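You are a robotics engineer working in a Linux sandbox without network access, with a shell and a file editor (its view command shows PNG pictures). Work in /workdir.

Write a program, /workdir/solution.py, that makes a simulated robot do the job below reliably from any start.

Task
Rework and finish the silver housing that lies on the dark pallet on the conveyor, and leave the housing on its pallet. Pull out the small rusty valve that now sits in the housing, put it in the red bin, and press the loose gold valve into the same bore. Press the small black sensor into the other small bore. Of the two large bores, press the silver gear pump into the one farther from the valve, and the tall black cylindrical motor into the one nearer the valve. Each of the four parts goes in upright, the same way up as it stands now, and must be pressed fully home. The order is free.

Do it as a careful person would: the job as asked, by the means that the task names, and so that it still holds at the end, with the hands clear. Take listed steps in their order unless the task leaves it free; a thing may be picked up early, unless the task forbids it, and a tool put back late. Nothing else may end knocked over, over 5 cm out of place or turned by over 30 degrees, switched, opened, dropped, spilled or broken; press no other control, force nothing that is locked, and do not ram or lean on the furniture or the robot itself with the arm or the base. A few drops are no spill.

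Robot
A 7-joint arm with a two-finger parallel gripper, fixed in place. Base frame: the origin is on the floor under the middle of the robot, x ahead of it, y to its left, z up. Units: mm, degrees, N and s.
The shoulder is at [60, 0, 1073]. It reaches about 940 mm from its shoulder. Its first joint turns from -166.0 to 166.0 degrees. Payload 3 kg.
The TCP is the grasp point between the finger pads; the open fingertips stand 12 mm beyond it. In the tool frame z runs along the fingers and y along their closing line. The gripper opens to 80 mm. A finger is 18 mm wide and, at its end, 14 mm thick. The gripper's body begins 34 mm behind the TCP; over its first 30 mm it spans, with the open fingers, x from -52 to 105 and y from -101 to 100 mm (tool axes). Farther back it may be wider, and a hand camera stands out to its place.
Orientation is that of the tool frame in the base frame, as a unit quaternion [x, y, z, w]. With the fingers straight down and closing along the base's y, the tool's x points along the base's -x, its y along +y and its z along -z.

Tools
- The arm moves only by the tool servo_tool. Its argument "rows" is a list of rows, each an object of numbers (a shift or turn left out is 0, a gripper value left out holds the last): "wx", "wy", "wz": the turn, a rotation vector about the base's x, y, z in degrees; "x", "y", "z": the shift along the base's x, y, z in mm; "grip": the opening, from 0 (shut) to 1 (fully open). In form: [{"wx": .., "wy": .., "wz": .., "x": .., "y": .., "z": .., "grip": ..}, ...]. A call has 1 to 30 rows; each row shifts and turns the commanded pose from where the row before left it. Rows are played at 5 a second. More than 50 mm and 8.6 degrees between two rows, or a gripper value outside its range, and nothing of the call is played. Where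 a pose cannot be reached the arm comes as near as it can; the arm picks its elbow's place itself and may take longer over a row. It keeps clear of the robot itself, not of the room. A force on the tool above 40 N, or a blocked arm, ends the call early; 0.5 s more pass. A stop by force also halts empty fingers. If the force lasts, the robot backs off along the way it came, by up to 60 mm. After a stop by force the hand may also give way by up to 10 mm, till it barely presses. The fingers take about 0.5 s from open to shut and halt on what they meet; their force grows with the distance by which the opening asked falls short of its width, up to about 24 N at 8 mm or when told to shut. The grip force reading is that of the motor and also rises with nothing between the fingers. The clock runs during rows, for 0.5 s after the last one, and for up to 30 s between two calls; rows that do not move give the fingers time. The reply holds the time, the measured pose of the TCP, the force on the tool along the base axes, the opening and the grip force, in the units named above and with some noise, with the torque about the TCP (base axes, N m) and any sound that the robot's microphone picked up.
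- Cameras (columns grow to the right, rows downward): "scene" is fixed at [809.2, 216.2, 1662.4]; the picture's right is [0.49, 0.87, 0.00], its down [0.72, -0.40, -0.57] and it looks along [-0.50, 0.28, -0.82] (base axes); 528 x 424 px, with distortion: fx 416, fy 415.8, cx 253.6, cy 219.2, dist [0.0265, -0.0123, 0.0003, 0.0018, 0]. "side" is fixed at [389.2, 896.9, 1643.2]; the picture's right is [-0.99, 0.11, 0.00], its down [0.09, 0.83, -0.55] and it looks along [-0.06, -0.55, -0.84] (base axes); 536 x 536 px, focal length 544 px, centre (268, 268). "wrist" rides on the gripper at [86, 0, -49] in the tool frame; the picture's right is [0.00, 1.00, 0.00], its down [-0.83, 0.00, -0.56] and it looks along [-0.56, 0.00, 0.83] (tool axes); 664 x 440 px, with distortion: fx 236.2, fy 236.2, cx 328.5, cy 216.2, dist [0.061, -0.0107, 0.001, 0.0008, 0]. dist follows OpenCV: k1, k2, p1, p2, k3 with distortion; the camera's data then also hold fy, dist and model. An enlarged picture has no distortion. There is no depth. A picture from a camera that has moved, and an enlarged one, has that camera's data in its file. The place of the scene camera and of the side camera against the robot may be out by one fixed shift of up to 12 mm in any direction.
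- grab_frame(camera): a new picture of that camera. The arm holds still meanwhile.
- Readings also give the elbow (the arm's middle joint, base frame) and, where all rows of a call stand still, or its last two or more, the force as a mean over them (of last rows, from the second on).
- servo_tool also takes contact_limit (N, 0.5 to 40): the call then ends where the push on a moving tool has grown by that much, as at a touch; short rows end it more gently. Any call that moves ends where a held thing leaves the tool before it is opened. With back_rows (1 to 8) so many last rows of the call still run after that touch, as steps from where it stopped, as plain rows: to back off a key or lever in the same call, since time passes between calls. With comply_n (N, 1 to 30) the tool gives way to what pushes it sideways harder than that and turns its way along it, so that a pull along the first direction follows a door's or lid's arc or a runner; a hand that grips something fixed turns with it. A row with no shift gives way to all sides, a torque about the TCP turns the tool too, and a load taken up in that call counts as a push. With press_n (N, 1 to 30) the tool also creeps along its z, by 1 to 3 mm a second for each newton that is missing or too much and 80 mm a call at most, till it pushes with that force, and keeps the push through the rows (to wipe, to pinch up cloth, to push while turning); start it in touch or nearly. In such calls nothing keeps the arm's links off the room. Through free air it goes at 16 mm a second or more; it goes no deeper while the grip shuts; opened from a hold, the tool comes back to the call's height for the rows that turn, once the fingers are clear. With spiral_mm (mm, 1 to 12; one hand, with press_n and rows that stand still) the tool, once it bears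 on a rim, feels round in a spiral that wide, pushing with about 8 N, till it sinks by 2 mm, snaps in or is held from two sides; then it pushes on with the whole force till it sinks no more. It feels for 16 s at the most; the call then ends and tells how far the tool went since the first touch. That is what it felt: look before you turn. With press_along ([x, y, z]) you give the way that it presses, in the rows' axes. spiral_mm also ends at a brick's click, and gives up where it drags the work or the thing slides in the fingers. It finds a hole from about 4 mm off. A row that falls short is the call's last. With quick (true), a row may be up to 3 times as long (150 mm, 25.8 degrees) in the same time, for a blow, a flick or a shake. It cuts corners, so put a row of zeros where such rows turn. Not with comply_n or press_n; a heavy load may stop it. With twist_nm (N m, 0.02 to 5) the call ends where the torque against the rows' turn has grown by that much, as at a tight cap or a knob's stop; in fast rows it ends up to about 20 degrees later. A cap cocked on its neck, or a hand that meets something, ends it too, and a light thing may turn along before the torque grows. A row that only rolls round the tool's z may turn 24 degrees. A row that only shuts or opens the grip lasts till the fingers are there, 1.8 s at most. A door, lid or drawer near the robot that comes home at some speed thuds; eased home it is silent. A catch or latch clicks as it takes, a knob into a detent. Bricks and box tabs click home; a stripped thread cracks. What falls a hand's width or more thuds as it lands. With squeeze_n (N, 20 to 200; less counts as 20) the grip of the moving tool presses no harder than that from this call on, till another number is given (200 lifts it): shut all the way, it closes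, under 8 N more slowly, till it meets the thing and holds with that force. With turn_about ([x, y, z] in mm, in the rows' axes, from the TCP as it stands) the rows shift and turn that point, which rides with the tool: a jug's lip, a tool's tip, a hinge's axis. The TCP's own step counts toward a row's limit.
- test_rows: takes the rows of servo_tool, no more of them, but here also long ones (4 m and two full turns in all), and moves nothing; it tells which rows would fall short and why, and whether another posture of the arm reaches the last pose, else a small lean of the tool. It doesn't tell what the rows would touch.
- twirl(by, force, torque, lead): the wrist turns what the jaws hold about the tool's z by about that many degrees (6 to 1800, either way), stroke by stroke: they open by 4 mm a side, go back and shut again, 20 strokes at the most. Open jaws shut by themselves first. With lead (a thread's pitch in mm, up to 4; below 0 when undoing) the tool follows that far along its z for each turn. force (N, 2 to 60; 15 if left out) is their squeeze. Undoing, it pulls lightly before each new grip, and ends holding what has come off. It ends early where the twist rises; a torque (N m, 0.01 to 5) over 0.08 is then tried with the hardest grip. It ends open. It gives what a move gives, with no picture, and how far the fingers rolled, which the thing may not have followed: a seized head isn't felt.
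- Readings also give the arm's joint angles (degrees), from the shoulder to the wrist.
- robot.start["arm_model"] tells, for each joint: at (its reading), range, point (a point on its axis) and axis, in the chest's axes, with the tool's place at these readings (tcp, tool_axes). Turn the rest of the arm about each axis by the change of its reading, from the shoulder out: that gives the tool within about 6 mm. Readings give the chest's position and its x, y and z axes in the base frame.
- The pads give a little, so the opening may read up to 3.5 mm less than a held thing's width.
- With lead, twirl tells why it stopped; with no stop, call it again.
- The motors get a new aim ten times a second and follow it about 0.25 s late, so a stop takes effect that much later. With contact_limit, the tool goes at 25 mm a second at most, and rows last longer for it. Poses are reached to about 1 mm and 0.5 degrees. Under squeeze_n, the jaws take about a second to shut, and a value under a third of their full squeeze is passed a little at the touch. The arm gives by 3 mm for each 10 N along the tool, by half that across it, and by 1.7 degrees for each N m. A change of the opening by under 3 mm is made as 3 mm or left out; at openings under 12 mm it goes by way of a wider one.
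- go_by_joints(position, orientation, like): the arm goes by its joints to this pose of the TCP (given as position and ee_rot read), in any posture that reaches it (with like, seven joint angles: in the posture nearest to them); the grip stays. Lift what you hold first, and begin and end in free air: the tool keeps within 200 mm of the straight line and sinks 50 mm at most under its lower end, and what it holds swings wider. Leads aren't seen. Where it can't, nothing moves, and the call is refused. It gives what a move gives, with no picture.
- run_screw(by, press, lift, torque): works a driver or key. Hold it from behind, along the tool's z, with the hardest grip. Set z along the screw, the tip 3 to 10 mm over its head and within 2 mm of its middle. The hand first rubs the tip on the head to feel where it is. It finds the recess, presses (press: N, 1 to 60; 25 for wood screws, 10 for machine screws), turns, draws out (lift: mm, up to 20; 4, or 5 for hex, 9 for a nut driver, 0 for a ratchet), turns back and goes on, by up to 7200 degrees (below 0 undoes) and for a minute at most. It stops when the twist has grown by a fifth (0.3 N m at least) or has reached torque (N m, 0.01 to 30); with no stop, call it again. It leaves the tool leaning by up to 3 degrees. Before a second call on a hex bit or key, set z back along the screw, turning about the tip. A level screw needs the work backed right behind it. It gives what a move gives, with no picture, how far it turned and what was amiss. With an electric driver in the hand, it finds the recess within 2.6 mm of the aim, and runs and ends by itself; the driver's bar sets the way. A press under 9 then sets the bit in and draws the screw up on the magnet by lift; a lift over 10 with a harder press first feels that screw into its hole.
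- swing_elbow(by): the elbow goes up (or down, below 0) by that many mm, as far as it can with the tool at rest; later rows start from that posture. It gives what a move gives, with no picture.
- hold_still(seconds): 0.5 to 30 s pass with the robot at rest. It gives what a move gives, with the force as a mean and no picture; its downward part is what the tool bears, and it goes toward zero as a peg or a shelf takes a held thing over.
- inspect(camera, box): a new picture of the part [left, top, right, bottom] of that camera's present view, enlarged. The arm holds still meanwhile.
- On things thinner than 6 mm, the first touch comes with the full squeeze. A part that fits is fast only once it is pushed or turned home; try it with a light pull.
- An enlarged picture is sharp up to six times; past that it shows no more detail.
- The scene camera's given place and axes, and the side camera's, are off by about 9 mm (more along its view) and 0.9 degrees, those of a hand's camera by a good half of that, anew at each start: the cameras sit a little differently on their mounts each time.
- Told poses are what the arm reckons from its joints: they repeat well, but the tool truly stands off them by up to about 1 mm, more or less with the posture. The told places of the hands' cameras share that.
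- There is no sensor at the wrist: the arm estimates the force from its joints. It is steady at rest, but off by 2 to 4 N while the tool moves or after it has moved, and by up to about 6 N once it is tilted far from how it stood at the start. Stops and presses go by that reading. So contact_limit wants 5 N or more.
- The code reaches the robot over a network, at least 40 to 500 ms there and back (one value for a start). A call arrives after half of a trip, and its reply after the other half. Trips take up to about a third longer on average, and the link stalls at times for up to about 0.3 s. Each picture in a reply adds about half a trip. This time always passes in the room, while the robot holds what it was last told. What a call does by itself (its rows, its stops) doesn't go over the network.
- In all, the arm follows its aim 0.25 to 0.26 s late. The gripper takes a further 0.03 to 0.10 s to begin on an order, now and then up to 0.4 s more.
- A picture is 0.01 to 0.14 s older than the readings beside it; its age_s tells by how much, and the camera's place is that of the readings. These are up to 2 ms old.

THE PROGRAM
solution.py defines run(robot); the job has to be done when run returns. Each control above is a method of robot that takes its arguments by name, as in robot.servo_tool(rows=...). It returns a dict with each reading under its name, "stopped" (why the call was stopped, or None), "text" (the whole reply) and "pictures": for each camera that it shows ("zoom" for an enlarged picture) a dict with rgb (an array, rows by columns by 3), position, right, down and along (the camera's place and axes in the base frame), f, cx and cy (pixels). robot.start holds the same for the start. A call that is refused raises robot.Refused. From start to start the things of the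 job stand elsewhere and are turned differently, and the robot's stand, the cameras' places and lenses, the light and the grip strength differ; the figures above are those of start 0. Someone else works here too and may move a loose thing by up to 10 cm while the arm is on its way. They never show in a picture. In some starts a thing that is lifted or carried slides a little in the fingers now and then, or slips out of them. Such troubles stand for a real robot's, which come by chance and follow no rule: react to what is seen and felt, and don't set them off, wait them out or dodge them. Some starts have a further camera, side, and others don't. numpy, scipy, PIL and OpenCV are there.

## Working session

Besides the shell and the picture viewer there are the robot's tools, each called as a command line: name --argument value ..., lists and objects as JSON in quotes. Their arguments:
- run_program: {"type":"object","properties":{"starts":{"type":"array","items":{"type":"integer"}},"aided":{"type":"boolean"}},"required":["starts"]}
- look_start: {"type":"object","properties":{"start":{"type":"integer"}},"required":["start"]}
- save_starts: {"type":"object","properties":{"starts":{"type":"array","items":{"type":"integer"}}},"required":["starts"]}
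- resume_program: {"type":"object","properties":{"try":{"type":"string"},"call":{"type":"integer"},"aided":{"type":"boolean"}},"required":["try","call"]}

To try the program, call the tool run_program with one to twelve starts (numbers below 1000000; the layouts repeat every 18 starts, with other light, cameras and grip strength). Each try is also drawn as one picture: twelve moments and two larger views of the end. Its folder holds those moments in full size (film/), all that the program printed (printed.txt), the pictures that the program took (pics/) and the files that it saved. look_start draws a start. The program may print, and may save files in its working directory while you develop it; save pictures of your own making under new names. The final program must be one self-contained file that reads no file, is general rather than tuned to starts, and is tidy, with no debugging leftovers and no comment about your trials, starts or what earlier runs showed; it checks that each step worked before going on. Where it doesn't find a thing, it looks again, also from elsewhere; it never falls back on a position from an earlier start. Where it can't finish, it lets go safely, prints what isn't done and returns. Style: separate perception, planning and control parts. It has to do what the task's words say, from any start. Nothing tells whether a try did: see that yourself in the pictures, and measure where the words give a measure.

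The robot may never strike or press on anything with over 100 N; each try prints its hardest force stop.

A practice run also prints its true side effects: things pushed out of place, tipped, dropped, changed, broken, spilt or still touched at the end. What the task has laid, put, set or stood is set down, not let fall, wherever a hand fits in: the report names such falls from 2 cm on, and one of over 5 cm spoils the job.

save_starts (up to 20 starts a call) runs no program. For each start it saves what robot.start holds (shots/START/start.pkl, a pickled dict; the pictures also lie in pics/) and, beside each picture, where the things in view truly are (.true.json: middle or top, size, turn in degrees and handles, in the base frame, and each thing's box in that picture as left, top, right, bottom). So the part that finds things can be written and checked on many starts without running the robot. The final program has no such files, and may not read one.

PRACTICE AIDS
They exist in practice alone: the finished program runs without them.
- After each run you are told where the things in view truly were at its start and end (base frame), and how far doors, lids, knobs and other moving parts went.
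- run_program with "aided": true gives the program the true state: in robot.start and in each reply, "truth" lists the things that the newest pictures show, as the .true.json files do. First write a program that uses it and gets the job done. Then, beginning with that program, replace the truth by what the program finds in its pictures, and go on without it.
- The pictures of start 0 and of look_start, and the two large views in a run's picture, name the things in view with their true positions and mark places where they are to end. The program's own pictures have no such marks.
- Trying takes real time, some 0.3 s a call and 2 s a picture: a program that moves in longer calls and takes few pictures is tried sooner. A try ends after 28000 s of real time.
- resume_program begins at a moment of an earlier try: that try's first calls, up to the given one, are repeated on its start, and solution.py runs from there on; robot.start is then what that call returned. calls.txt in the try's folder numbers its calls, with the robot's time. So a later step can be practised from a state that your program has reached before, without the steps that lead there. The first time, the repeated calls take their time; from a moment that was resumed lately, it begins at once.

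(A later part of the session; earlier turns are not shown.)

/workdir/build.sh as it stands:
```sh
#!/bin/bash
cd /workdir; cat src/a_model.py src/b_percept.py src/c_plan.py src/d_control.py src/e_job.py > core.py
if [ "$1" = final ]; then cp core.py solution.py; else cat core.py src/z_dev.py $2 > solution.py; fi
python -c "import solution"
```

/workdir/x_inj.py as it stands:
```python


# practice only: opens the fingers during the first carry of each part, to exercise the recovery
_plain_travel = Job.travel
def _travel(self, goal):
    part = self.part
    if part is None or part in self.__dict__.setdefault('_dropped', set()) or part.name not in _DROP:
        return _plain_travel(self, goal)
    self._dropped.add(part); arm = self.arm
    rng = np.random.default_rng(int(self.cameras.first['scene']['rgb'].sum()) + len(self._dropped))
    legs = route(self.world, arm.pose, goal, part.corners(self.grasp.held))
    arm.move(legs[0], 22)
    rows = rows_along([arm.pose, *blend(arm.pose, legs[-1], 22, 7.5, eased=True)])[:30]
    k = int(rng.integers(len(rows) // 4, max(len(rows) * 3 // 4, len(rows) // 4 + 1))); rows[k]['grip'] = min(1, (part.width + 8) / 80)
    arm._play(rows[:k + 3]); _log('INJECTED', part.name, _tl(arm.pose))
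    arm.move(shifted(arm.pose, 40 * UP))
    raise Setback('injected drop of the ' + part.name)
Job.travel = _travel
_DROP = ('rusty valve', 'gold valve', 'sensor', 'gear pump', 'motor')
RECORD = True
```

run_program --starts '[22,21,26,18]' --aided true

```text
start 22: the program ran to its end; ended at 891 s after 440 calls; force stops 0; side effects: none; picture: runs/029_start22/film.png
truly, at the start (base frame, mm): rusty valve with a torn seal middle [307.0, 366.0, 919.0], turned -45.0 degrees; red reject bin middle [580.0, 149.0, 849.0], turned -139.0 degrees; non-return valve middle [413.0, 442.0, 897.0], turned -45.0 degrees; valve bore of housing four four one six top [307.0, 366.0, 898.0], turned -45.0 degrees; clutch sensor middle [357.0, 516.0, 902.0], turned 99.0 degrees; sensor bore of housing four four one six top [264.0, 406.0, 898.0], turned -45.0 degrees; gear pump middle [166.0, 421.0, 917.0], turned -45.0 degrees; pump bore of housing four four one six top [261.0, 467.0, 898.0], turned -45.0 degrees; pump motor middle [302.0, 557.0, 939.0], turned -45.0 degrees; motor bore of housing four four one six top [327.0, 419.0, 898.0], turned -45.0 degrees; valve-fitted housing middle [290.0, 431.0, 901.0], turned -45.0 degrees; workpiece pallet middle [290.0, 431.0, 874.0], turned -45.0 degrees; grease cartridge middle [261.0, 827.0, 965.0], turned -45.0 degrees
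truly, at the end (base frame, mm): rusty valve with a torn seal middle [557.0, 176.0, 835.0], turned -15.0 degrees; red reject bin middle [580.0, 149.0, 849.0], turned -139.0 degrees; non-return valve middle [308.0, 366.0, 919.0], turned -44.0 degrees; valve bore of housing four four one six top [307.0, 367.0, 898.0], turned -45.0 degrees; clutch sensor middle [265.0, 406.0, 924.0], turned 144.0 degrees; sensor bore of housing four four one six top [264.0, 406.0, 898.0], turned -45.0 degrees; gear pump middle [261.0, 467.0, 939.0], turned -45.0 degrees; pump bore of housing four four one six top [262.0, 467.0, 898.0], turned -45.0 degrees; pump motor middle [330.0, 422.0, 961.0], turned -45.0 degrees; motor bore of housing four four one six top [327.0, 420.0, 898.0], turned -45.0 degrees; hanging air screwdriver four middle [604.0, 301.0, 1352.0], slid to -0.0 (shut 0.0, open 200.0); raw casting middle [809.0, 314.0, 1018.0], turned -45.0 degrees; parts crate middle [850.0, 356.0, 1127.0], turned -45.0 degrees; raw casting middle [877.0, 383.0, 1070.0], turned -45.0 degrees
truly, parts that move: hanging air screwdriver four slides from 0 (shut) to 200 (open) mm: -0 at the start, -0 to -0 on the way, -0 at the end
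Setback: a move was stopped: stopped in row 6: the held thing left the tool; the commanded pose is now the measured one
Setback: a move was stopped: stopped in row 7: the held thing left the tool; the commanded pose is now the measured one
The housing is finished.

start 21: the program ran to its end; ended at 648 s after 371 calls; force stops 0; side effects: none; picture: runs/029_start21/film.png
truly, at the start (base frame, mm): rusty valve with a torn seal middle [236.0, 508.0, 919.0], turned -45.0 degrees; red reject bin middle [459.0, 386.0, 849.0], turned 43.0 degrees; non-return valve middle [343.0, 583.0, 897.0], turned -45.0 degrees; valve bore of housing four four one six top [236.0, 508.0, 898.0], turned -45.0 degrees; clutch sensor middle [271.0, 656.0, 902.0], turned 125.0 degrees; sensor bore of housing four four one six top [194.0, 547.0, 898.0], turned -45.0 degrees; gear pump middle [95.0, 562.0, 917.0], turned -45.0 degrees; pump bore of housing four four one six top [191.0, 608.0, 898.0], turned -45.0 degrees; pump motor middle [231.0, 698.0, 939.0], turned -45.0 degrees; motor bore of housing four four one six top [256.0, 561.0, 898.0], turned -45.0 degrees; valve-fitted housing middle [219.0, 573.0, 901.0], turned -45.0 degrees; workpiece pallet middle [219.0, 573.0, 874.0], turned -45.0 degrees
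truly, at the end (base frame, mm): rusty valve with a torn seal middle [481.0, 358.0, 835.0], turned -17.0 degrees; red reject bin middle [459.0, 386.0, 849.0], turned 43.0 degrees; non-return valve middle [237.0, 509.0, 919.0], turned -44.0 degrees; valve bore of housing four four one six top [236.0, 508.0, 898.0], turned -45.0 degrees; clutch sensor middle [193.0, 547.0, 924.0], turned 141.0 degrees; sensor bore of housing four four one six top [194.0, 548.0, 898.0], turned -45.0 degrees; gear pump middle [191.0, 608.0, 939.0], turned -45.0 degrees; pump bore of housing four four one six top [191.0, 608.0, 898.0], turned -45.0 degrees; pump motor middle [259.0, 562.0, 961.0], turned -45.0 degrees; motor bore of housing four four one six top [257.0, 561.0, 898.0], turned -45.0 degrees; hanging air screwdriver four middle [533.0, 443.0, 1352.0], slid to -0.0 (shut 0.0, open 200.0); valve-fitted housing middle [219.0, 573.0, 901.0], turned -45.0 degrees; workpiece pallet middle [219.0, 573.0, 874.0], turned -45.0 degrees; parts crate middle [779.0, 497.0, 1127.0], turned -45.0 degrees; raw casting middle [807.0, 524.0, 1070.0], turned -45.0 degrees
truly, parts that move: hanging air screwdriver four slides from 0 (shut) to 200 (open) mm: -0 at the start, -0 to -0 on the way, -0 at the end
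The housing is finished.

start 26: the program ran to its end; ended at 700 s after 427 calls; force stops 0; side effects: none; picture: runs/029_start26/film.png
truly, at the start (base frame, mm): rusty valve with a torn seal middle [236.0, 508.0, 919.0], turned -45.0 degrees; red reject bin middle [458.0, 330.0, 849.0], turned 134.0 degrees; non-return valve middle [343.0, 583.0, 897.0], turned -45.0 degrees; valve bore of housing four four one six top [236.0, 508.0, 898.0], turned -45.0 degrees; clutch sensor middle [283.0, 662.0, 902.0], turned 160.0 degrees; sensor bore of housing four four one six top [194.0, 547.0, 898.0], turned -45.0 degrees; gear pump middle [95.0, 562.0, 917.0], turned -45.0 degrees; pump bore of housing four four one six top [191.0, 608.0, 898.0], turned -45.0 degrees; pump motor middle [231.0, 698.0, 939.0], turned -45.0 degrees; motor bore of housing four four one six top [256.0, 561.0, 898.0], turned -45.0 degrees; valve-fitted housing middle [219.0, 573.0, 901.0], turned -45.0 degrees; workpiece pallet middle [219.0, 573.0, 874.0], turned -45.0 degrees
truly, at the end (base frame, mm): rusty valve with a torn seal middle [473.0, 343.0, 835.0], turned -45.0 degrees; red reject bin middle [458.0, 330.0, 849.0], turned 134.0 degrees; non-return valve middle [235.0, 508.0, 919.0], turned -44.0 degrees; valve bore of housing four four one six top [236.0, 508.0, 898.0], turned -45.0 degrees; clutch sensor middle [194.0, 548.0, 924.0], turned 144.0 degrees; sensor bore of housing four four one six top [194.0, 548.0, 898.0], turned -45.0 degrees; gear pump middle [191.0, 609.0, 939.0], turned -44.0 degrees; pump bore of housing four four one six top [191.0, 608.0, 898.0], turned -45.0 degrees; pump motor middle [258.0, 563.0, 961.0], turned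 -46.0 degrees; motor bore of housing four four one six top [256.0, 561.0, 898.0], turned -45.0 degrees; hanging air screwdriver four middle [533.0, 443.0, 1352.0], slid to -0.0 (shut 0.0, open 200.0); raw casting middle [738.0, 456.0, 1018.0], turned -45.0 degrees; valve-fitted housing middle [219.0, 573.0, 901.0], turned -45.0 degrees; parts crate middle [779.0, 497.0, 1127.0], turned -45.0 degrees; workpiece pallet middle [219.0, 573.0, 874.0], turned -45.0 degrees; raw casting middle [807.0, 524.0, 1070.0], turned -45.0 degrees
truly, parts that move: hanging air screwdriver four slides from 0 (shut) to 200 (open) mm: -0 at the start, -0 to -0 on the way, -0 at the end
Setback: a move was stopped: stopped in row 7: the held thing left the tool; the commanded pose is now the measured one
Setback: a move was stopped: stopped in row 7: the held thing left the tool; the commanded pose is now the measured one
The housing is finished.

start 18: the program ran to its end; ended at 681 s after 453 calls; force stops 0; side effects: none; picture: runs/029_start18/film.png
truly, at the start (base frame, mm): rusty valve with a torn seal middle [378.0, 508.0, 919.0], turned -45.0 degrees; red reject bin middle [580.0, 379.0, 849.0], turned -148.0 degrees; non-return valve middle [484.0, 583.0, 897.0], turned -45.0 degrees; valve bore of housing four four one six top [378.0, 508.0, 898.0], turned -45.0 degrees; clutch sensor middle [418.0, 641.0, 902.0], turned 67.0 degrees; sensor bore of housing four four one six top [335.0, 547.0, 898.0], turned -45.0 degrees; gear pump middle [237.0, 562.0, 917.0], turned -45.0 degrees; pump bore of housing four four one six top [332.0, 608.0, 898.0], turned -45.0 degrees; pump motor middle [373.0, 698.0, 939.0], turned -45.0 degrees;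 motor bore of housing four four one six top [398.0, 561.0, 898.0], turned -45.0 degrees; valve-fitted housing middle [361.0, 573.0, 901.0], turned -45.0 degrees; workpiece pallet middle [361.0, 573.0, 874.0], turned -45.0 degrees; hanging air screwdriver four middle [675.0, 443.0, 1352.0], slid to -0.0 (shut 0.0, open 200.0)
truly, at the end (base frame, mm): rusty valve with a torn seal middle [561.0, 409.0, 835.0], turned -30.0 degrees; red reject bin middle [580.0, 379.0, 849.0], turned -148.0 degrees; non-return valve middle [378.0, 508.0, 919.0], turned -44.0 degrees; valve bore of housing four four one six top [378.0, 508.0, 898.0], turned -45.0 degrees; clutch sensor middle [335.0, 548.0, 924.0], turned 67.0 degrees; sensor bore of housing four four one six top [335.0, 547.0, 898.0], turned -45.0 degrees; gear pump middle [333.0, 609.0, 939.0], turned -30.0 degrees; pump bore of housing four four one six top [332.0, 608.0, 898.0], turned -45.0 degrees; pump motor middle [400.0, 564.0, 961.0], turned -44.0 degrees; motor bore of housing four four one six top [398.0, 561.0, 898.0], turned -45.0 degrees; hanging air screwdriver four middle [675.0, 443.0, 1352.0], slid to -0.0 (shut 0.0, open 200.0); valve-fitted housing middle [361.0, 573.0, 901.0], turned -45.0 degrees; raw casting middle [879.0, 455.0, 1018.0], turned -45.0 degrees; workpiece pallet middle [361.0, 573.0, 874.0], turned -45.0 degrees; parts crate middle [921.0, 497.0, 1127.0], turned -45.0 degrees
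truly, parts that move: hanging air screwdriver four slides from 0 (shut) to 200 (open) mm: -0 at the start, -0 to -0 on the way, -0 at the end
Setback: a move was stopped: stopped in row 6: the held thing left the tool; the commanded pose is now the measured one
Setback: a move was stopped: stopped in row 6: the held thing left the tool; the commanded pose is now the measured one
Setback: a move was stopped: stopped in row 7: the held thing left the tool; the commanded pose is now the measured one
The housing is finished.
```

```bash
cd /workdir; for s in 22 21 26 18; do echo == $s; grep "MAKE_ROOM\|PRINT\|move cost\|NEXT\|!!" runs/029_start$s/log.txt | cut -c1-170; done
```

```text
== 22
 112.6 NEXT rusty valve cpu3.3
 131.2 move cost 0.8 True 20 35 [57.9 -34.2 64.0 az195.3 t-0.0 r0.0] [370.6 7.6 -19.6 az225.3 t-0.0 r0.0] cpu0.3
 150.7 move cost 0.7 True 20 35 [58.6 -34.4 98.9 az195.3 t0.1 r-0.2] [370.5 6.9 -16.4 az225.3 t0.1 r-0.2] cpu0.1
 216.8 NEXT gold valve cpu1.0
 216.8 move cost 0.2 True 20 35 [79.7 94.1 42.2 az195.4 t-0.0 r0.0] [57.9 -34.2 64.0 az195.4 t0.0 r0.0] cpu0.0
 240.9   !! [80.8 94.7 71.1 az195.6 t-0.0 r-0.1] ['stopped in row 6: the held thing left the tool; the commanded pose is now the measured one']
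 240.9 PRINT Setback: a move was stopped: stopped in row 6: the held thing left the tool; the commanded pose is now the measured one
 302.4 NEXT gold valve cpu0.9
 302.4 move cost 0.2 True 20 35 [80.1 95.5 42.1 az195.7 t-0.0 r0.0] [57.9 -34.2 64.0 az195.7 t0.0 r0.0] cpu0.0
 325.9 move cost 0.1 True 20 35 [80.3 94.9 77.4 az195.6 t0.1 r0.1] [57.5 -34.1 63.8 az195.6 t0.1 r0.1] cpu0.0
 401.2 NEXT sensor cpu0.4
 401.2 move cost 8.7 True 21 40 [-11.8 106.2 51.1 az278.6 t-30.0 r0.0] [0.1 -36.1 72.9 az278.6 t-30.0 r-0.0] cpu0.0
 401.2 move cost 1.2 False 60 76 [-79.4 94.3 99.2 az225.6 t-0.0 r0.0] [70.0 -105.0 99.0 az225.6 t-0.0 r0.0] cpu0.2
 426.8   !! [-80.0 94.8 134.3 az225.4 t-0.0 r-0.1] ['stopped in row 7: the held thing left the tool; the commanded pose is now the measured one']
 426.8 PRINT Setback: a move was stopped: stopped in row 7: the held thing left the tool; the commanded pose is now the measured one
 493.6 NEXT sensor cpu0.4
 493.6 move cost 8.5 True 21 40 [-11.7 105.9 51.1 az278.6 t-30.0 r0.0] [0.1 -36.2 72.9 az278.6 t-30.0 r-0.0] cpu0.0
 493.6 move cost 1.2 False 60 76 [-79.6 93.0 99.1 az225.1 t-0.0 r0.0] [70.0 -105.0 99.0 az225.1 t0.0 r0.0] cpu0.2
 519.4 move cost 1.2 False 60 76 [-80.0 93.9 133.9 az225.0 t-0.0 r-0.1] [70.0 -105.0 99.4 az225.0 t0.1 r0.1] cpu0.0
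 538.6 MAKE_ROOM sensor True cpu2.0
 578.7 NEXT sensor cpu0.2
 578.7 move cost 0.7 True 21 40 [-11.9 106.2 42.2 az188.8 t-0.0 r0.0] [-0.1 -36.2 64.0 az233.8 t0.0 r0.0] cpu0.0
 600.9 move cost 0.6 True 21 40 [-11.8 107.4 77.5 az188.5 t-0.2 r0.1] [-0.0 -36.4 64.5 az233.5 t0.4 r-0.1] cpu0.0
 681.2 NEXT gear pump cpu0.1
 681.2 move cost 0.0 True 60 74 [-80.1 -95.0 56.2 az225.1 t-0.0 r0.0] [-45.3 5.1 78.0 az225.1 t-0.0 r0.0] cpu0.0
 706.0 move cost 0.0 True 60 74 [-80.2 -94.6 91.1 az225.1 t-0.1 r-0.1] [-45.0 5.2 78.3 az225.1 t-0.2 r-0.1] cpu0.0
 788.1 NEXT motor cpu0.1
 788.1 move cost 0.0 True 60 76 [70.1 -105.6 99.2 az225.2 t-0.0 r0.0] [34.9 17.8 121.0 az225.2 t-0.3 r-0.0] cpu0.1
 810.8 move cost 0.0 True 60 76 [69.8 -105.4 134.2 az225.3 t-0.0 r-0.1] [34.9 17.8 120.5 az225.3 t-0.3 r-0.1] cpu0.0
 890.7 PRINT The housing is finished.
== 21
  96.7 NEXT rusty valve cpu3.0
 113.1 move cost 0.8 True 20 35 [58.1 -34.0 64.0 az195.3 t-0.0 r0.0] [337.5 35.1 -19.2 az225.3 t-0.0 r0.0] cpu0.2
 129.1 move cost 0.7 True 20 35 [58.4 -34.2 98.2 az195.3 t0.1 r0.2] [338.0 35.1 -18.9 az225.3 t0.1 r0.2] cpu0.1
 189.9 NEXT gold valve cpu1.3
 189.9 move cost 0.2 True 20 35 [79.6 93.9 42.0 az195.4 t-0.0 r0.0] [58.1 -34.3 64.0 az195.4 t-0.0 r-0.0] cpu0.0
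 209.2 move cost 0.1 True 20 35 [80.5 95.2 76.9 az195.4 t-0.0 r-0.2] [58.1 -34.8 63.8 az195.4 t-0.0 r-0.2] cpu0.0
 281.1 NEXT sensor cpu0.6
 281.1 move cost 6.1 True 21 40 [-22.2 95.1 50.9 az305.2 t-40.0 r0.0] [-0.1 -36.3 73.0 az305.2 t-40.0 r-0.0] cpu0.0
 281.1 move cost 0.7 False 60 76 [-80.0 94.2 99.0 az225.8 t-0.0 r0.0] [70.0 -105.0 99.0 az225.8 t-0.0 r0.0] cpu0.1
 301.5 move cost 0.7 False 60 76 [-79.0 95.4 133.0 az226.1 t0.0 r0.1] [69.8 -105.1 99.8 az226.0 t-0.1 r-0.2] cpu0.0
 318.7 MAKE_ROOM sensor True cpu2.1
 354.2 NEXT sensor cpu0.2
 354.2 move cost 0.2 True 21 40 [-22.1 95.3 42.0 az215.3 t-0.0 r0.0] [-0.0 -36.0 64.0 az230.3 t0.0 r-0.0] cpu0.0
 372.2 move cost 0.2 True 21 40 [-21.4 96.6 77.4 az215.3 t0.3 r0.0] [-0.1 -35.8 63.5 az230.3 t0.3 r0.0] cpu0.0
 454.1 NEXT gear pump cpu0.1
 454.1 move cost 0.0 True 60 74 [-80.2 -95.4 56.0 az225.1 t-0.0 r0.0] [-45.2 4.7 78.0 az225.1 t-0.0 r-0.0] cpu0.0
 478.2 move cost 0.0 True 60 74 [-80.1 -94.5 90.9 az225.0 t0.3 r0.0] [-45.4 4.9 78.2 az225.0 t0.1 r0.2] cpu0.0
 557.8 NEXT motor cpu0.1
 557.8 move cost 0.0 True 60 76 [70.0 -106.3 99.0 az225.8 t-0.0 r0.0] [34.8 17.2 121.0 az225.8 t-0.3 r-0.0] cpu0.1
 579.1 move cost 0.0 True 60 76 [70.6 -105.6 134.5 az225.9 t-0.2 r-0.3] [34.6 17.3 120.8 az225.9 t-0.1 r0.2] cpu0.0
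 648.1 PRINT The housing is finished.
== 26
  87.4 NEXT rusty valve cpu5.7
 106.7 move cost 3.7 True 20 35 [57.6 -34.2 64.0 az314.9 t-0.0 r0.0] [341.0 17.4 -13.8 az314.9 t-0.0 r0.0] cpu1.1
 106.7 MAKE_ROOM rusty valve False cpu11.6
 138.4 move cost 3.5 True 20 35 [57.6 -34.2 99.5 az314.8 t0.1 r-0.2] [341.0 17.1 -13.9 az314.8 t0.1 r-0.2] cpu0.3
 190.8 NEXT gold valve cpu1.2
 190.8 move cost 0.2 True 20 35 [79.8 94.4 41.8 az195.1 t-0.0 r0.0] [58.0 -34.2 64.0 az195.1 t0.0 r-0.0] cpu0.0
 206.2   !! [79.0 94.8 76.9 az195.2 t-0.2 r-0.1] ['stopped in row 7: the held thing left the tool; the commanded pose is now the measured one']
 206.2 PRINT Setback: a move was stopped: stopped in row 7: the held thing left the tool; the commanded pose is now the measured one
 254.1 NEXT gold valve cpu1.2
 254.1 move cost 0.2 True 20 35 [79.1 95.3 41.5 az195.1 t-0.0 r0.0] [57.9 -33.7 64.0 az195.1 t0.0 r0.0] cpu0.0
 269.4   !! [79.3 95.8 77.0 az195.3 t0.1 r-0.4] ['stopped in row 7: the held thing left the tool; the commanded pose is now the measured one']
 269.4 PRINT Setback: a move was stopped: stopped in row 7: the held thing left the tool; the commanded pose is now the measured one
 321.6 NEXT gold valve cpu1.2
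 321.6 move cost 0.2 True 20 35 [78.1 95.7 41.5 az195.3 t-0.0 r0.0] [58.0 -34.2 64.0 az195.3 t0.0 r0.0] cpu0.0
 340.7 move cost 0.1 True 20 35 [77.7 97.0 76.6 az195.5 t0.0 r0.3] [58.0 -34.3 64.3 az195.5 t0.0 r0.2] cpu0.0
 400.3 NEXT sensor cpu0.6
 400.3 move cost 5.6 True 21 40 [-18.0 107.7 44.7 az339.3 t-30.0 r0.0] [-0.1 -35.9 66.9 az339.3 t-30.0 r-0.0] cpu0.1
 400.3 move cost 0.8 False 60 76 [-80.0 94.6 98.8 az224.9 t-0.0 r0.0] [70.0 -105.0 99.0 az224.9 t0.0 r-0.0] cpu0.1
 419.8 move cost 0.8 False 60 76 [-80.7 94.9 133.8 az224.8 t0.2 r-0.2] [70.1 -104.8 98.8 az224.8 t-0.0 r0.3] cpu0.0
 435.6 MAKE_ROOM sensor True cpu2.0
 464.6 NEXT sensor cpu0.2
 464.6 move cost 0.3 True 21 40 [-18.0 107.4 41.8 az249.5 t-0.0 r0.0] [-0.1 -36.0 64.0 az234.5 t0.0 r-0.0] cpu0.0
 484.6 move cost 0.2 True 21 40 [-19.0 108.7 76.3 az249.5 t0.2 r0.1] [-0.6 -36.3 64.2 az234.5 t0.2 r0.1] cpu0.0
 542.7 NEXT gear pump cpu0.1
 542.7 move cost 0.0 True 60 74 [-80.1 -95.2 55.8 az224.9 t-0.0 r0.0] [-45.0 4.8 78.0 az224.9 t-0.0 r-0.0] cpu0.0
 564.9 move cost 0.0 True 60 74 [-80.4 -95.1 91.2 az225.2 t-0.1 r-0.2] [-44.9 4.7 77.8 az225.2 t-0.1 r-0.3] cpu0.0
 626.9 NEXT motor cpu0.1
 626.9 move cost 0.0 True 60 76 [70.8 -105.8 98.5 az224.6 t-0.0 r0.0] [35.7 17.6 121.0 az224.6 t-0.1 r-0.5] cpu0.1
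 642.7 move cost 0.0 True 60 76 [71.2 -105.8 133.4 az224.6 t-0.1 r-0.2] [35.8 17.6 121.6 az224.6 t-0.2 r-0.7] cpu0.0
 699.8 PRINT The housing is finished.
== 18
  83.0 NEXT rusty valve cpu0.6
  96.6 move cost 0.7 True 20 35 [57.8 -34.0 64.0 az195.4 t-0.0 r0.0] [258.5 24.8 -19.2 az210.4 t-0.0 r0.0] cpu0.2
 113.3   !! [57.9 -34.2 97.6 az195.2 t0.2 r-0.5] ['stopped in row 6: the held thing left the tool; the commanded pose is now the measured one']
 113.3 PRINT Setback: a move was stopped: stopped in row 6: the held thing left the tool; the commanded pose is now the measured one
 174.0 NEXT rusty valve cpu0.6
 174.0 move cost 0.7 True 20 35 [57.7 -34.0 64.0 az194.8 t-0.0 r0.0] [257.5 24.9 -19.2 az209.8 t-0.0 r0.0] cpu0.2
 190.9 move cost 0.6 True 20 35 [58.7 -34.1 99.5 az194.7 t0.2 r0.3] [256.6 25.1 -19.0 az209.7 t0.2 r0.3] cpu0.1
 240.8 NEXT gold valve cpu0.3
 240.8 move cost 0.2 True 20 35 [79.2 94.5 41.9 az195.8 t-0.0 r0.0] [57.8 -33.7 64.0 az195.8 t-0.0 r0.0] cpu0.0
 256.6   !! [80.7 94.3 70.6 az195.6 t0.1 r-0.0] ['stopped in row 6: the held thing left the tool; the commanded pose is now the measured one']
 256.6 PRINT Setback: a move was stopped: stopped in row 6: the held thing left the tool; the commanded pose is now the measured one
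 302.4 NEXT gold valve cpu0.3
 302.4 move cost 0.2 True 20 35 [79.8 93.6 42.2 az196.0 t-0.0 r0.0] [57.4 -34.0 64.0 az196.0 t0.0 r0.0] cpu0.0
 319.4   !! [80.8 93.7 77.3 az195.9 t0.2 r0.3] ['stopped in row 7: the held thing left the tool; the commanded pose is now the measured one']
 319.4 PRINT Setback: a move was stopped: stopped in row 7: the held thing left the tool; the commanded pose is now the measured one
 366.0 NEXT gold valve cpu0.2
 366.0 move cost 0.2 True 20 35 [78.7 95.1 42.2 az196.0 t-0.0 r0.0] [58.0 -33.7 64.0 az196.0 t-0.0 r0.0] cpu0.0
 379.5 move cost 0.1 True 20 35 [80.2 94.5 77.9 az195.7 t-0.1 r0.4] [58.4 -33.8 64.1 az195.7 t0.1 r-0.1] cpu0.0
 439.2 NEXT sensor cpu0.2
 439.2 move cost 2.5 True 21 40 [-8.5 88.8 44.8 az337.2 t-30.0 r-0.0] [-0.1 -35.8 66.9 az337.2 t-30.0 r-0.0] cpu0.0
 460.9 move cost 0.3 True 21 40 [-8.0 88.7 79.4 az337.4 t-30.1 r0.1] [0.2 -35.8 66.9 az337.4 t-30.4 r-0.2] cpu0.0
 523.7 NEXT gear pump cpu0.1
 523.7 move cost 0.2 True 60 74 [-80.0 -94.6 55.9 az225.4 t-0.0 r0.0] [-45.3 5.5 78.0 az240.4 t-0.0 r0.0] cpu0.0
 541.3 move cost 0.2 True 60 74 [-80.5 -94.6 91.0 az225.5 t0.1 r0.3] [-45.5 5.6 78.0 az240.5 t-0.1 r-0.2] cpu0.0
 601.2 NEXT motor cpu0.1
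 601.2 move cost 0.0 True 60 76 [-80.2 95.0 98.9 az226.0 t-0.0 r0.0] [34.7 18.7 121.0 az226.0 t0.0 r-0.0] cpu0.1
 621.1 move cost 0.0 True 60 76 [-80.5 95.6 134.4 az226.3 t0.1 r-0.0] [35.5 18.8 121.4 az226.3 t-0.0 r-0.1] cpu0.0
 681.0 PRINT The housing is finished.
```

```bash
cd /workdir; sed -i 's/^RECORD = True/RECORD = False/' x_inj.py; ./build.sh dev x_inj.py
```

```text
(no output)
```

run_program --starts '[243,244,245,246]' --aided true

```text
start 243: the program ran to its end; ended at 1402 s after 762 calls; force stops 0; side effects: none; picture: runs/030_start243/film.png
truly, at the start (base frame, mm): rusty valve with a torn seal middle [307.0, 437.0, 919.0], turned -45.0 degrees; red reject bin middle [547.0, 283.0, 849.0], turned -145.0 degrees; non-return valve middle [413.0, 513.0, 897.0], turned -45.0 degrees; valve bore of housing four four one six top [307.0, 437.0, 898.0], turned -45.0 degrees; clutch sensor middle [244.0, 410.0, 902.0], turned -134.0 degrees; sensor bore of housing four four one six top [264.0, 477.0, 898.0], turned -45.0 degrees; gear pump middle [166.0, 492.0, 917.0], turned -45.0 degrees; pump bore of housing four four one six top [261.0, 538.0, 898.0], turned -45.0 degrees; pump motor middle [302.0, 627.0, 939.0], turned -45.0 degrees; motor bore of housing four four one six top [327.0, 490.0, 898.0], turned -45.0 degrees; valve-fitted housing middle [290.0, 502.0, 901.0], turned -45.0 degrees; workpiece pallet middle [290.0, 502.0, 874.0], turned -45.0 degrees
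truly, at the end (base frame, mm): rusty valve with a torn seal middle [526.0, 312.0, 835.0], turned 33.0 degrees; red reject bin middle [547.0, 283.0, 849.0], turned -145.0 degrees; non-return valve middle [307.0, 437.0, 919.0], turned -45.0 degrees; valve bore of housing four four one six top [306.0, 436.0, 898.0], turned -45.0 degrees; clutch sensor middle [263.0, 477.0, 924.0], turned 177.0 degrees; sensor bore of housing four four one six top [263.0, 476.0, 898.0], turned -45.0 degrees; gear pump middle [258.0, 537.0, 939.0], turned 112.0 degrees; pump bore of housing four four one six top [260.0, 536.0, 898.0], turned -45.0 degrees; pump motor middle [483.0, 570.0, 893.0], turned 33.0 degrees; motor bore of housing four four one six top [326.0, 490.0, 898.0], turned -45.0 degrees; hanging air screwdriver four middle [604.0, 372.0, 1352.0], slid to -0.0 (shut 0.0, open 200.0); valve-fitted housing middle [289.0, 501.0, 901.0], turned -45.0 degrees; parts crate middle [850.0, 426.0, 1127.0], turned -45.0 degrees; workpiece pallet middle [290.0, 502.0, 874.0], turned -45.0 degrees
truly, parts that move: hanging air screwdriver four slides from 0 (shut) to 200 (open) mm: -0 at the start, -0 to -0 on the way, -0 at the end
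Setback: injected drop of the rusty valve
Setback: the rusty valve is no longer where it was
Setback: injected drop of the gold valve
Setback: injected drop of the sensor
Setback: injected drop of the gear pump
Setback: injected drop of the motor
Setback: the hand has no room to take the motor
Not done: motor

start 244: the program ran to its end; ended at 1897 s after 896 calls; force stops 6, the hardest at 53 N; side effects: motor m is still touched; valve u3 was not pressed home; picture: runs/030_start244/film.png
truly, at the start (base frame, mm): rusty valve with a torn seal middle [307.0, 508.0, 919.0], turned -45.0 degrees; red reject bin middle [459.0, 391.0, 849.0], turned 64.0 degrees; non-return valve middle [413.0, 584.0, 897.0], turned -45.0 degrees; valve bore of housing four four one six top [307.0, 508.0, 898.0], turned -45.0 degrees; clutch sensor middle [267.0, 441.0, 902.0], turned 115.0 degrees; sensor bore of housing four four one six top [264.0, 547.0, 898.0], turned -45.0 degrees; gear pump middle [166.0, 562.0, 917.0], turned -45.0 degrees; pump bore of housing four four one six top [261.0, 608.0, 898.0], turned -45.0 degrees; pump motor middle [302.0, 698.0, 939.0], turned -45.0 degrees; motor bore of housing four four one six top [327.0, 561.0, 898.0], turned -45.0 degrees; valve-fitted housing middle [290.0, 573.0, 901.0], turned -45.0 degrees; workpiece pallet middle [290.0, 573.0, 874.0], turned -45.0 degrees
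truly, at the end (base frame, mm): rusty valve with a torn seal middle [408.0, 397.0, 823.0], turned -153.0 degrees; red reject bin middle [457.0, 392.0, 849.0], turned 63.0 degrees; non-return valve middle [387.0, 517.0, 819.0], turned -35.0 degrees; valve bore of housing four four one six top [307.0, 508.0, 898.0], turned -45.0 degrees; clutch sensor middle [263.0, 547.0, 924.0], turned 116.0 degrees; sensor bore of housing four four one six top [264.0, 547.0, 898.0], turned -45.0 degrees; gear pump middle [260.0, 608.0, 939.0], turned -41.0 degrees; pump bore of housing four four one six top [261.0, 608.0, 898.0], turned -45.0 degrees; pump motor middle [229.0, 440.0, 937.0], turned -143.0 degrees; motor bore of housing four four one six top [327.0, 561.0, 898.0], turned -45.0 degrees; valve-fitted housing middle [289.0, 573.0, 901.0], turned -45.0 degrees; workpiece pallet middle [290.0, 573.0, 874.0], turned -45.0 degrees
truly, parts that move: hanging air screwdriver four slides from 0 (shut) to 200 (open) mm: -0 at the start, -0 to -0 on the way, -0 at the end
Setback: injected drop of the rusty valve
Setback: injected drop of the gold valve
Setback: injected drop of the sensor
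Setback: injected drop of the gear pump
Setback: injected drop of the motor
Setback: a move was stopped: stopped in row 13: the force on the tool passed its limit at 53 N (the readings are from after the stop); the commanded pose is now the measured one
Setback: a move was stopped: stopped in row 5: the force on the tool passed its limit at 44 N (the readings are from after the stop); the commanded pose is now the measured one
Setback: a move was stopped: stopped in row 5: the force on the tool passed its limit at 45 N (the readings are from after the stop); the commanded pose is now the measured one
Setback: a move was stopped: stopped in row 6: the force on the tool passed its limit at 46 N (the readings are from after the stop); the commanded pose is now the measured one
Setback: a move was stopped: stopped in row 4: the force on the tool passed its limit at 50 N (the readings are from after the stop); the commanded pose is now the measured one
Not done: motor, gold valve

start 245: the program ran to its end; ended at 1345 s after 712 calls; force stops 0; side effects: pump m was not pressed home; picture: runs/030_start245/film.png
truly, at the start (base frame, mm): rusty valve with a torn seal middle [448.0, 508.0, 919.0], turned -45.0 degrees; red reject bin middle [629.0, 375.0, 849.0], turned -45.0 degrees; non-return valve middle [555.0, 584.0, 897.0], turned -45.0 degrees; valve bore of housing four four one six top [448.0, 508.0, 898.0], turned -45.0 degrees; clutch sensor middle [383.0, 485.0, 902.0], turned -161.0 degrees; sensor bore of housing four four one six top [406.0, 547.0, 898.0], turned -45.0 degrees; gear pump middle [307.0, 562.0, 917.0], turned -45.0 degrees; pump bore of housing four four one six top [403.0, 608.0, 898.0], turned -45.0 degrees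; pump motor middle [443.0, 698.0, 939.0], turned -45.0 degrees; motor bore of housing four four one six top [469.0, 561.0, 898.0], turned -45.0 degrees; valve-fitted housing middle [431.0, 573.0, 901.0], turned -45.0 degrees; workpiece pallet middle [431.0, 573.0, 874.0], turned -45.0 degrees
truly, at the end (base frame, mm): rusty valve with a torn seal middle [475.0, 479.0, 909.0], turned -45.0 degrees; red reject bin middle [629.0, 375.0, 849.0], turned -45.0 degrees; non-return valve middle [449.0, 508.0, 919.0], turned -44.0 degrees; valve bore of housing four four one six top [448.0, 507.0, 898.0], turned -45.0 degrees; clutch sensor middle [404.0, 545.0, 925.0], turned -30.0 degrees; sensor bore of housing four four one six top [405.0, 547.0, 898.0], turned -45.0 degrees; gear pump middle [342.0, 494.0, 905.0], turned 35.0 degrees; pump bore of housing four four one six top [402.0, 607.0, 898.0], turned -45.0 degrees; pump motor middle [425.0, 570.0, 969.0], turned -47.0 degrees; motor bore of housing four four one six top [468.0, 560.0, 898.0], turned -45.0 degrees; valve-fitted housing middle [430.0, 572.0, 901.0], turned -45.0 degrees; workpiece pallet middle [431.0, 573.0, 874.0], turned -45.0 degrees; grease cartridge middle [403.0, 969.0, 965.0], turned -45.0 degrees; hanging air screwdriver four middle [745.0, 443.0, 1352.0], slid to -0.0 (shut 0.0, open 200.0)
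truly, parts that move: hanging air screwdriver four slides from 0 (shut) to 200 (open) mm: -0 at the start, -0 to -0 on the way, -0 at the end
Setback: injected drop of the rusty valve
Setback: the rusty valve is no longer where it was
Setback: the rusty valve is no longer where it was
Setback: the rusty valve is no longer where it was
Setback: injected drop of the gold valve
Setback: injected drop of the sensor
Setback: a move was stopped: stopped in row 3: the held thing left the tool; the commanded pose is now the measured one
Setback: injected drop of the motor
Setback: the views of the housing do not agree
Setback: the views of the housing do not agree
Setback: the views of the housing do not agree
Setback: the views of the housing do not agree
Not done: motor, gear pump, rusty valve

start 246: the program ran to its end; ended at 4917 s after 2209 calls; force stops 0; side effects: none; picture: runs/030_start246/film.png
truly, at the start (base frame, mm): rusty valve with a torn seal middle [378.0, 508.0, 919.0], turned -45.0 degrees; red reject bin middle [603.0, 322.0, 849.0], turned -37.0 degrees; non-return valve middle [484.0, 583.0, 897.0], turned -45.0 degrees; valve bore of housing four four one six top [378.0, 508.0, 898.0], turned -45.0 degrees; clutch sensor middle [431.0, 638.0, 902.0], turned 165.0 degrees; sensor bore of housing four four one six top [335.0, 547.0, 898.0], turned -45.0 degrees; gear pump middle [237.0, 562.0, 917.0], turned -45.0 degrees; pump bore of housing four four one six top [332.0, 608.0, 898.0], turned -45.0 degrees; pump motor middle [373.0, 698.0, 939.0], turned -45.0 degrees; motor bore of housing four four one six top [398.0, 561.0, 898.0], turned -45.0 degrees; valve-fitted housing middle [361.0, 573.0, 901.0], turned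 -45.0 degrees; workpiece pallet middle [361.0, 573.0, 874.0], turned -45.0 degrees; hanging air screwdriver four middle [675.0, 443.0, 1352.0], slid to -0.0 (shut 0.0, open 200.0)
truly, at the end (base frame, mm): rusty valve with a torn seal middle [615.0, 361.0, 823.0], turned 32.0 degrees; red reject bin middle [603.0, 322.0, 849.0], turned -37.0 degrees; non-return valve middle [382.0, 504.0, 919.0], turned 39.0 degrees; valve bore of housing four four one six top [381.0, 505.0, 898.0], turned -44.0 degrees; clutch sensor middle [338.0, 544.0, 924.0], turned 166.0 degrees; sensor bore of housing four four one six top [338.0, 543.0, 898.0], turned -44.0 degrees; gear pump middle [334.0, 604.0, 939.0], turned -39.0 degrees; pump bore of housing four four one six top [334.0, 604.0, 898.0], turned -44.0 degrees; pump motor middle [476.0, 926.0, 889.0], turned -123.0 degrees; motor bore of housing four four one six top [401.0, 558.0, 898.0], turned -44.0 degrees; valve-fitted housing middle [363.0, 569.0, 901.0], turned -44.0 degrees; workpiece pallet middle [361.0, 573.0, 874.0], turned -45.0 degrees; hanging air screwdriver four middle [675.0, 443.0, 1352.0], slid to -0.0 (shut 0.0, open 200.0); grease cartridge middle [332.0, 969.0, 965.0], turned -45.0 degrees
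truly, parts that move: hanging air screwdriver four slides from 0 (shut) to 200 (open) mm: -0 at the start, -0 to -0 on the way, -0 at the end
Setback: injected drop of the rusty valve
Setback: the hand has no room to take the rusty valve
Setback: injected drop of the gold valve
Setback: the hand has no room to take the rusty valve
Setback: the hand has no room to take the rusty valve
Setback: injected drop of the sensor
Setback: the sensor is no longer where it was
Setback: the sensor is no longer where it was
Setback: the sensor is no longer where it was
Setback: injected drop of the gear pump
Setback: a move was stopped: stopped in row 7: the held thing left the tool; the commanded pose is now the measured one
Setback: injected drop of the motor
Setback: the hand has no room to take the rusty valve
Setback: the hand has no room to take the motor
Setback: the hand has no room to take the gear pump
Setback: the hand has no room to take the motor
Setback: the hand has no room to take the motor
Setback: the hand has no room to take the motor
Not done: motor
```

```bash
cd /workdir; ls; ls runs | tail -20; wc -l src/*.py
```

```text
__pycache__
build.sh
cal.py
core.py
devlib.py
drops.py
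dv.py
edit.py
ev.sh
exp1.py
exp2.py
exp3.py
exp4.py
exp5.py
exp6.py
exp7.py
fallen0.pkl
fallen1.pkl
final_v1.py
layouts.py
lint.py
m.txt
mont.py
p.txt
pics
runs
s.txt
shots
solution.py
src
src_v1
src_v2
src_v3
src_v4
src_v5
st.py
start0
synth.pkl
t10.py
t11.py
t12.py
t13.py
t14.py
t15.py
t16.py
t17.py
t18.py
t19.py
t2.py
t20.py
t21.py
t3.py
t4.py
t5.py
t6.py
t7.py
t8.py
t9.py
t_model.py
view
x_drop.py
x_hand.py
x_inj.py
x_moved.py
x_post.py
x_probe.py
x_room.py
026_start201
027_start14
027_start201
027_start205
027_start207
027_start4
028_start14
028_start22
028_start240
028_start241
028_start32
028_start4
029_start18
029_start21
029_start22
029_start26
030_start243
030_start244
030_start245
030_start246
   474 src/a_model.py
   444 src/b_percept.py
   585 src/c_plan.py
   123 src/d_control.py
   545 src/e_job.py
    80 src/z_dev.py
  2251 total
```

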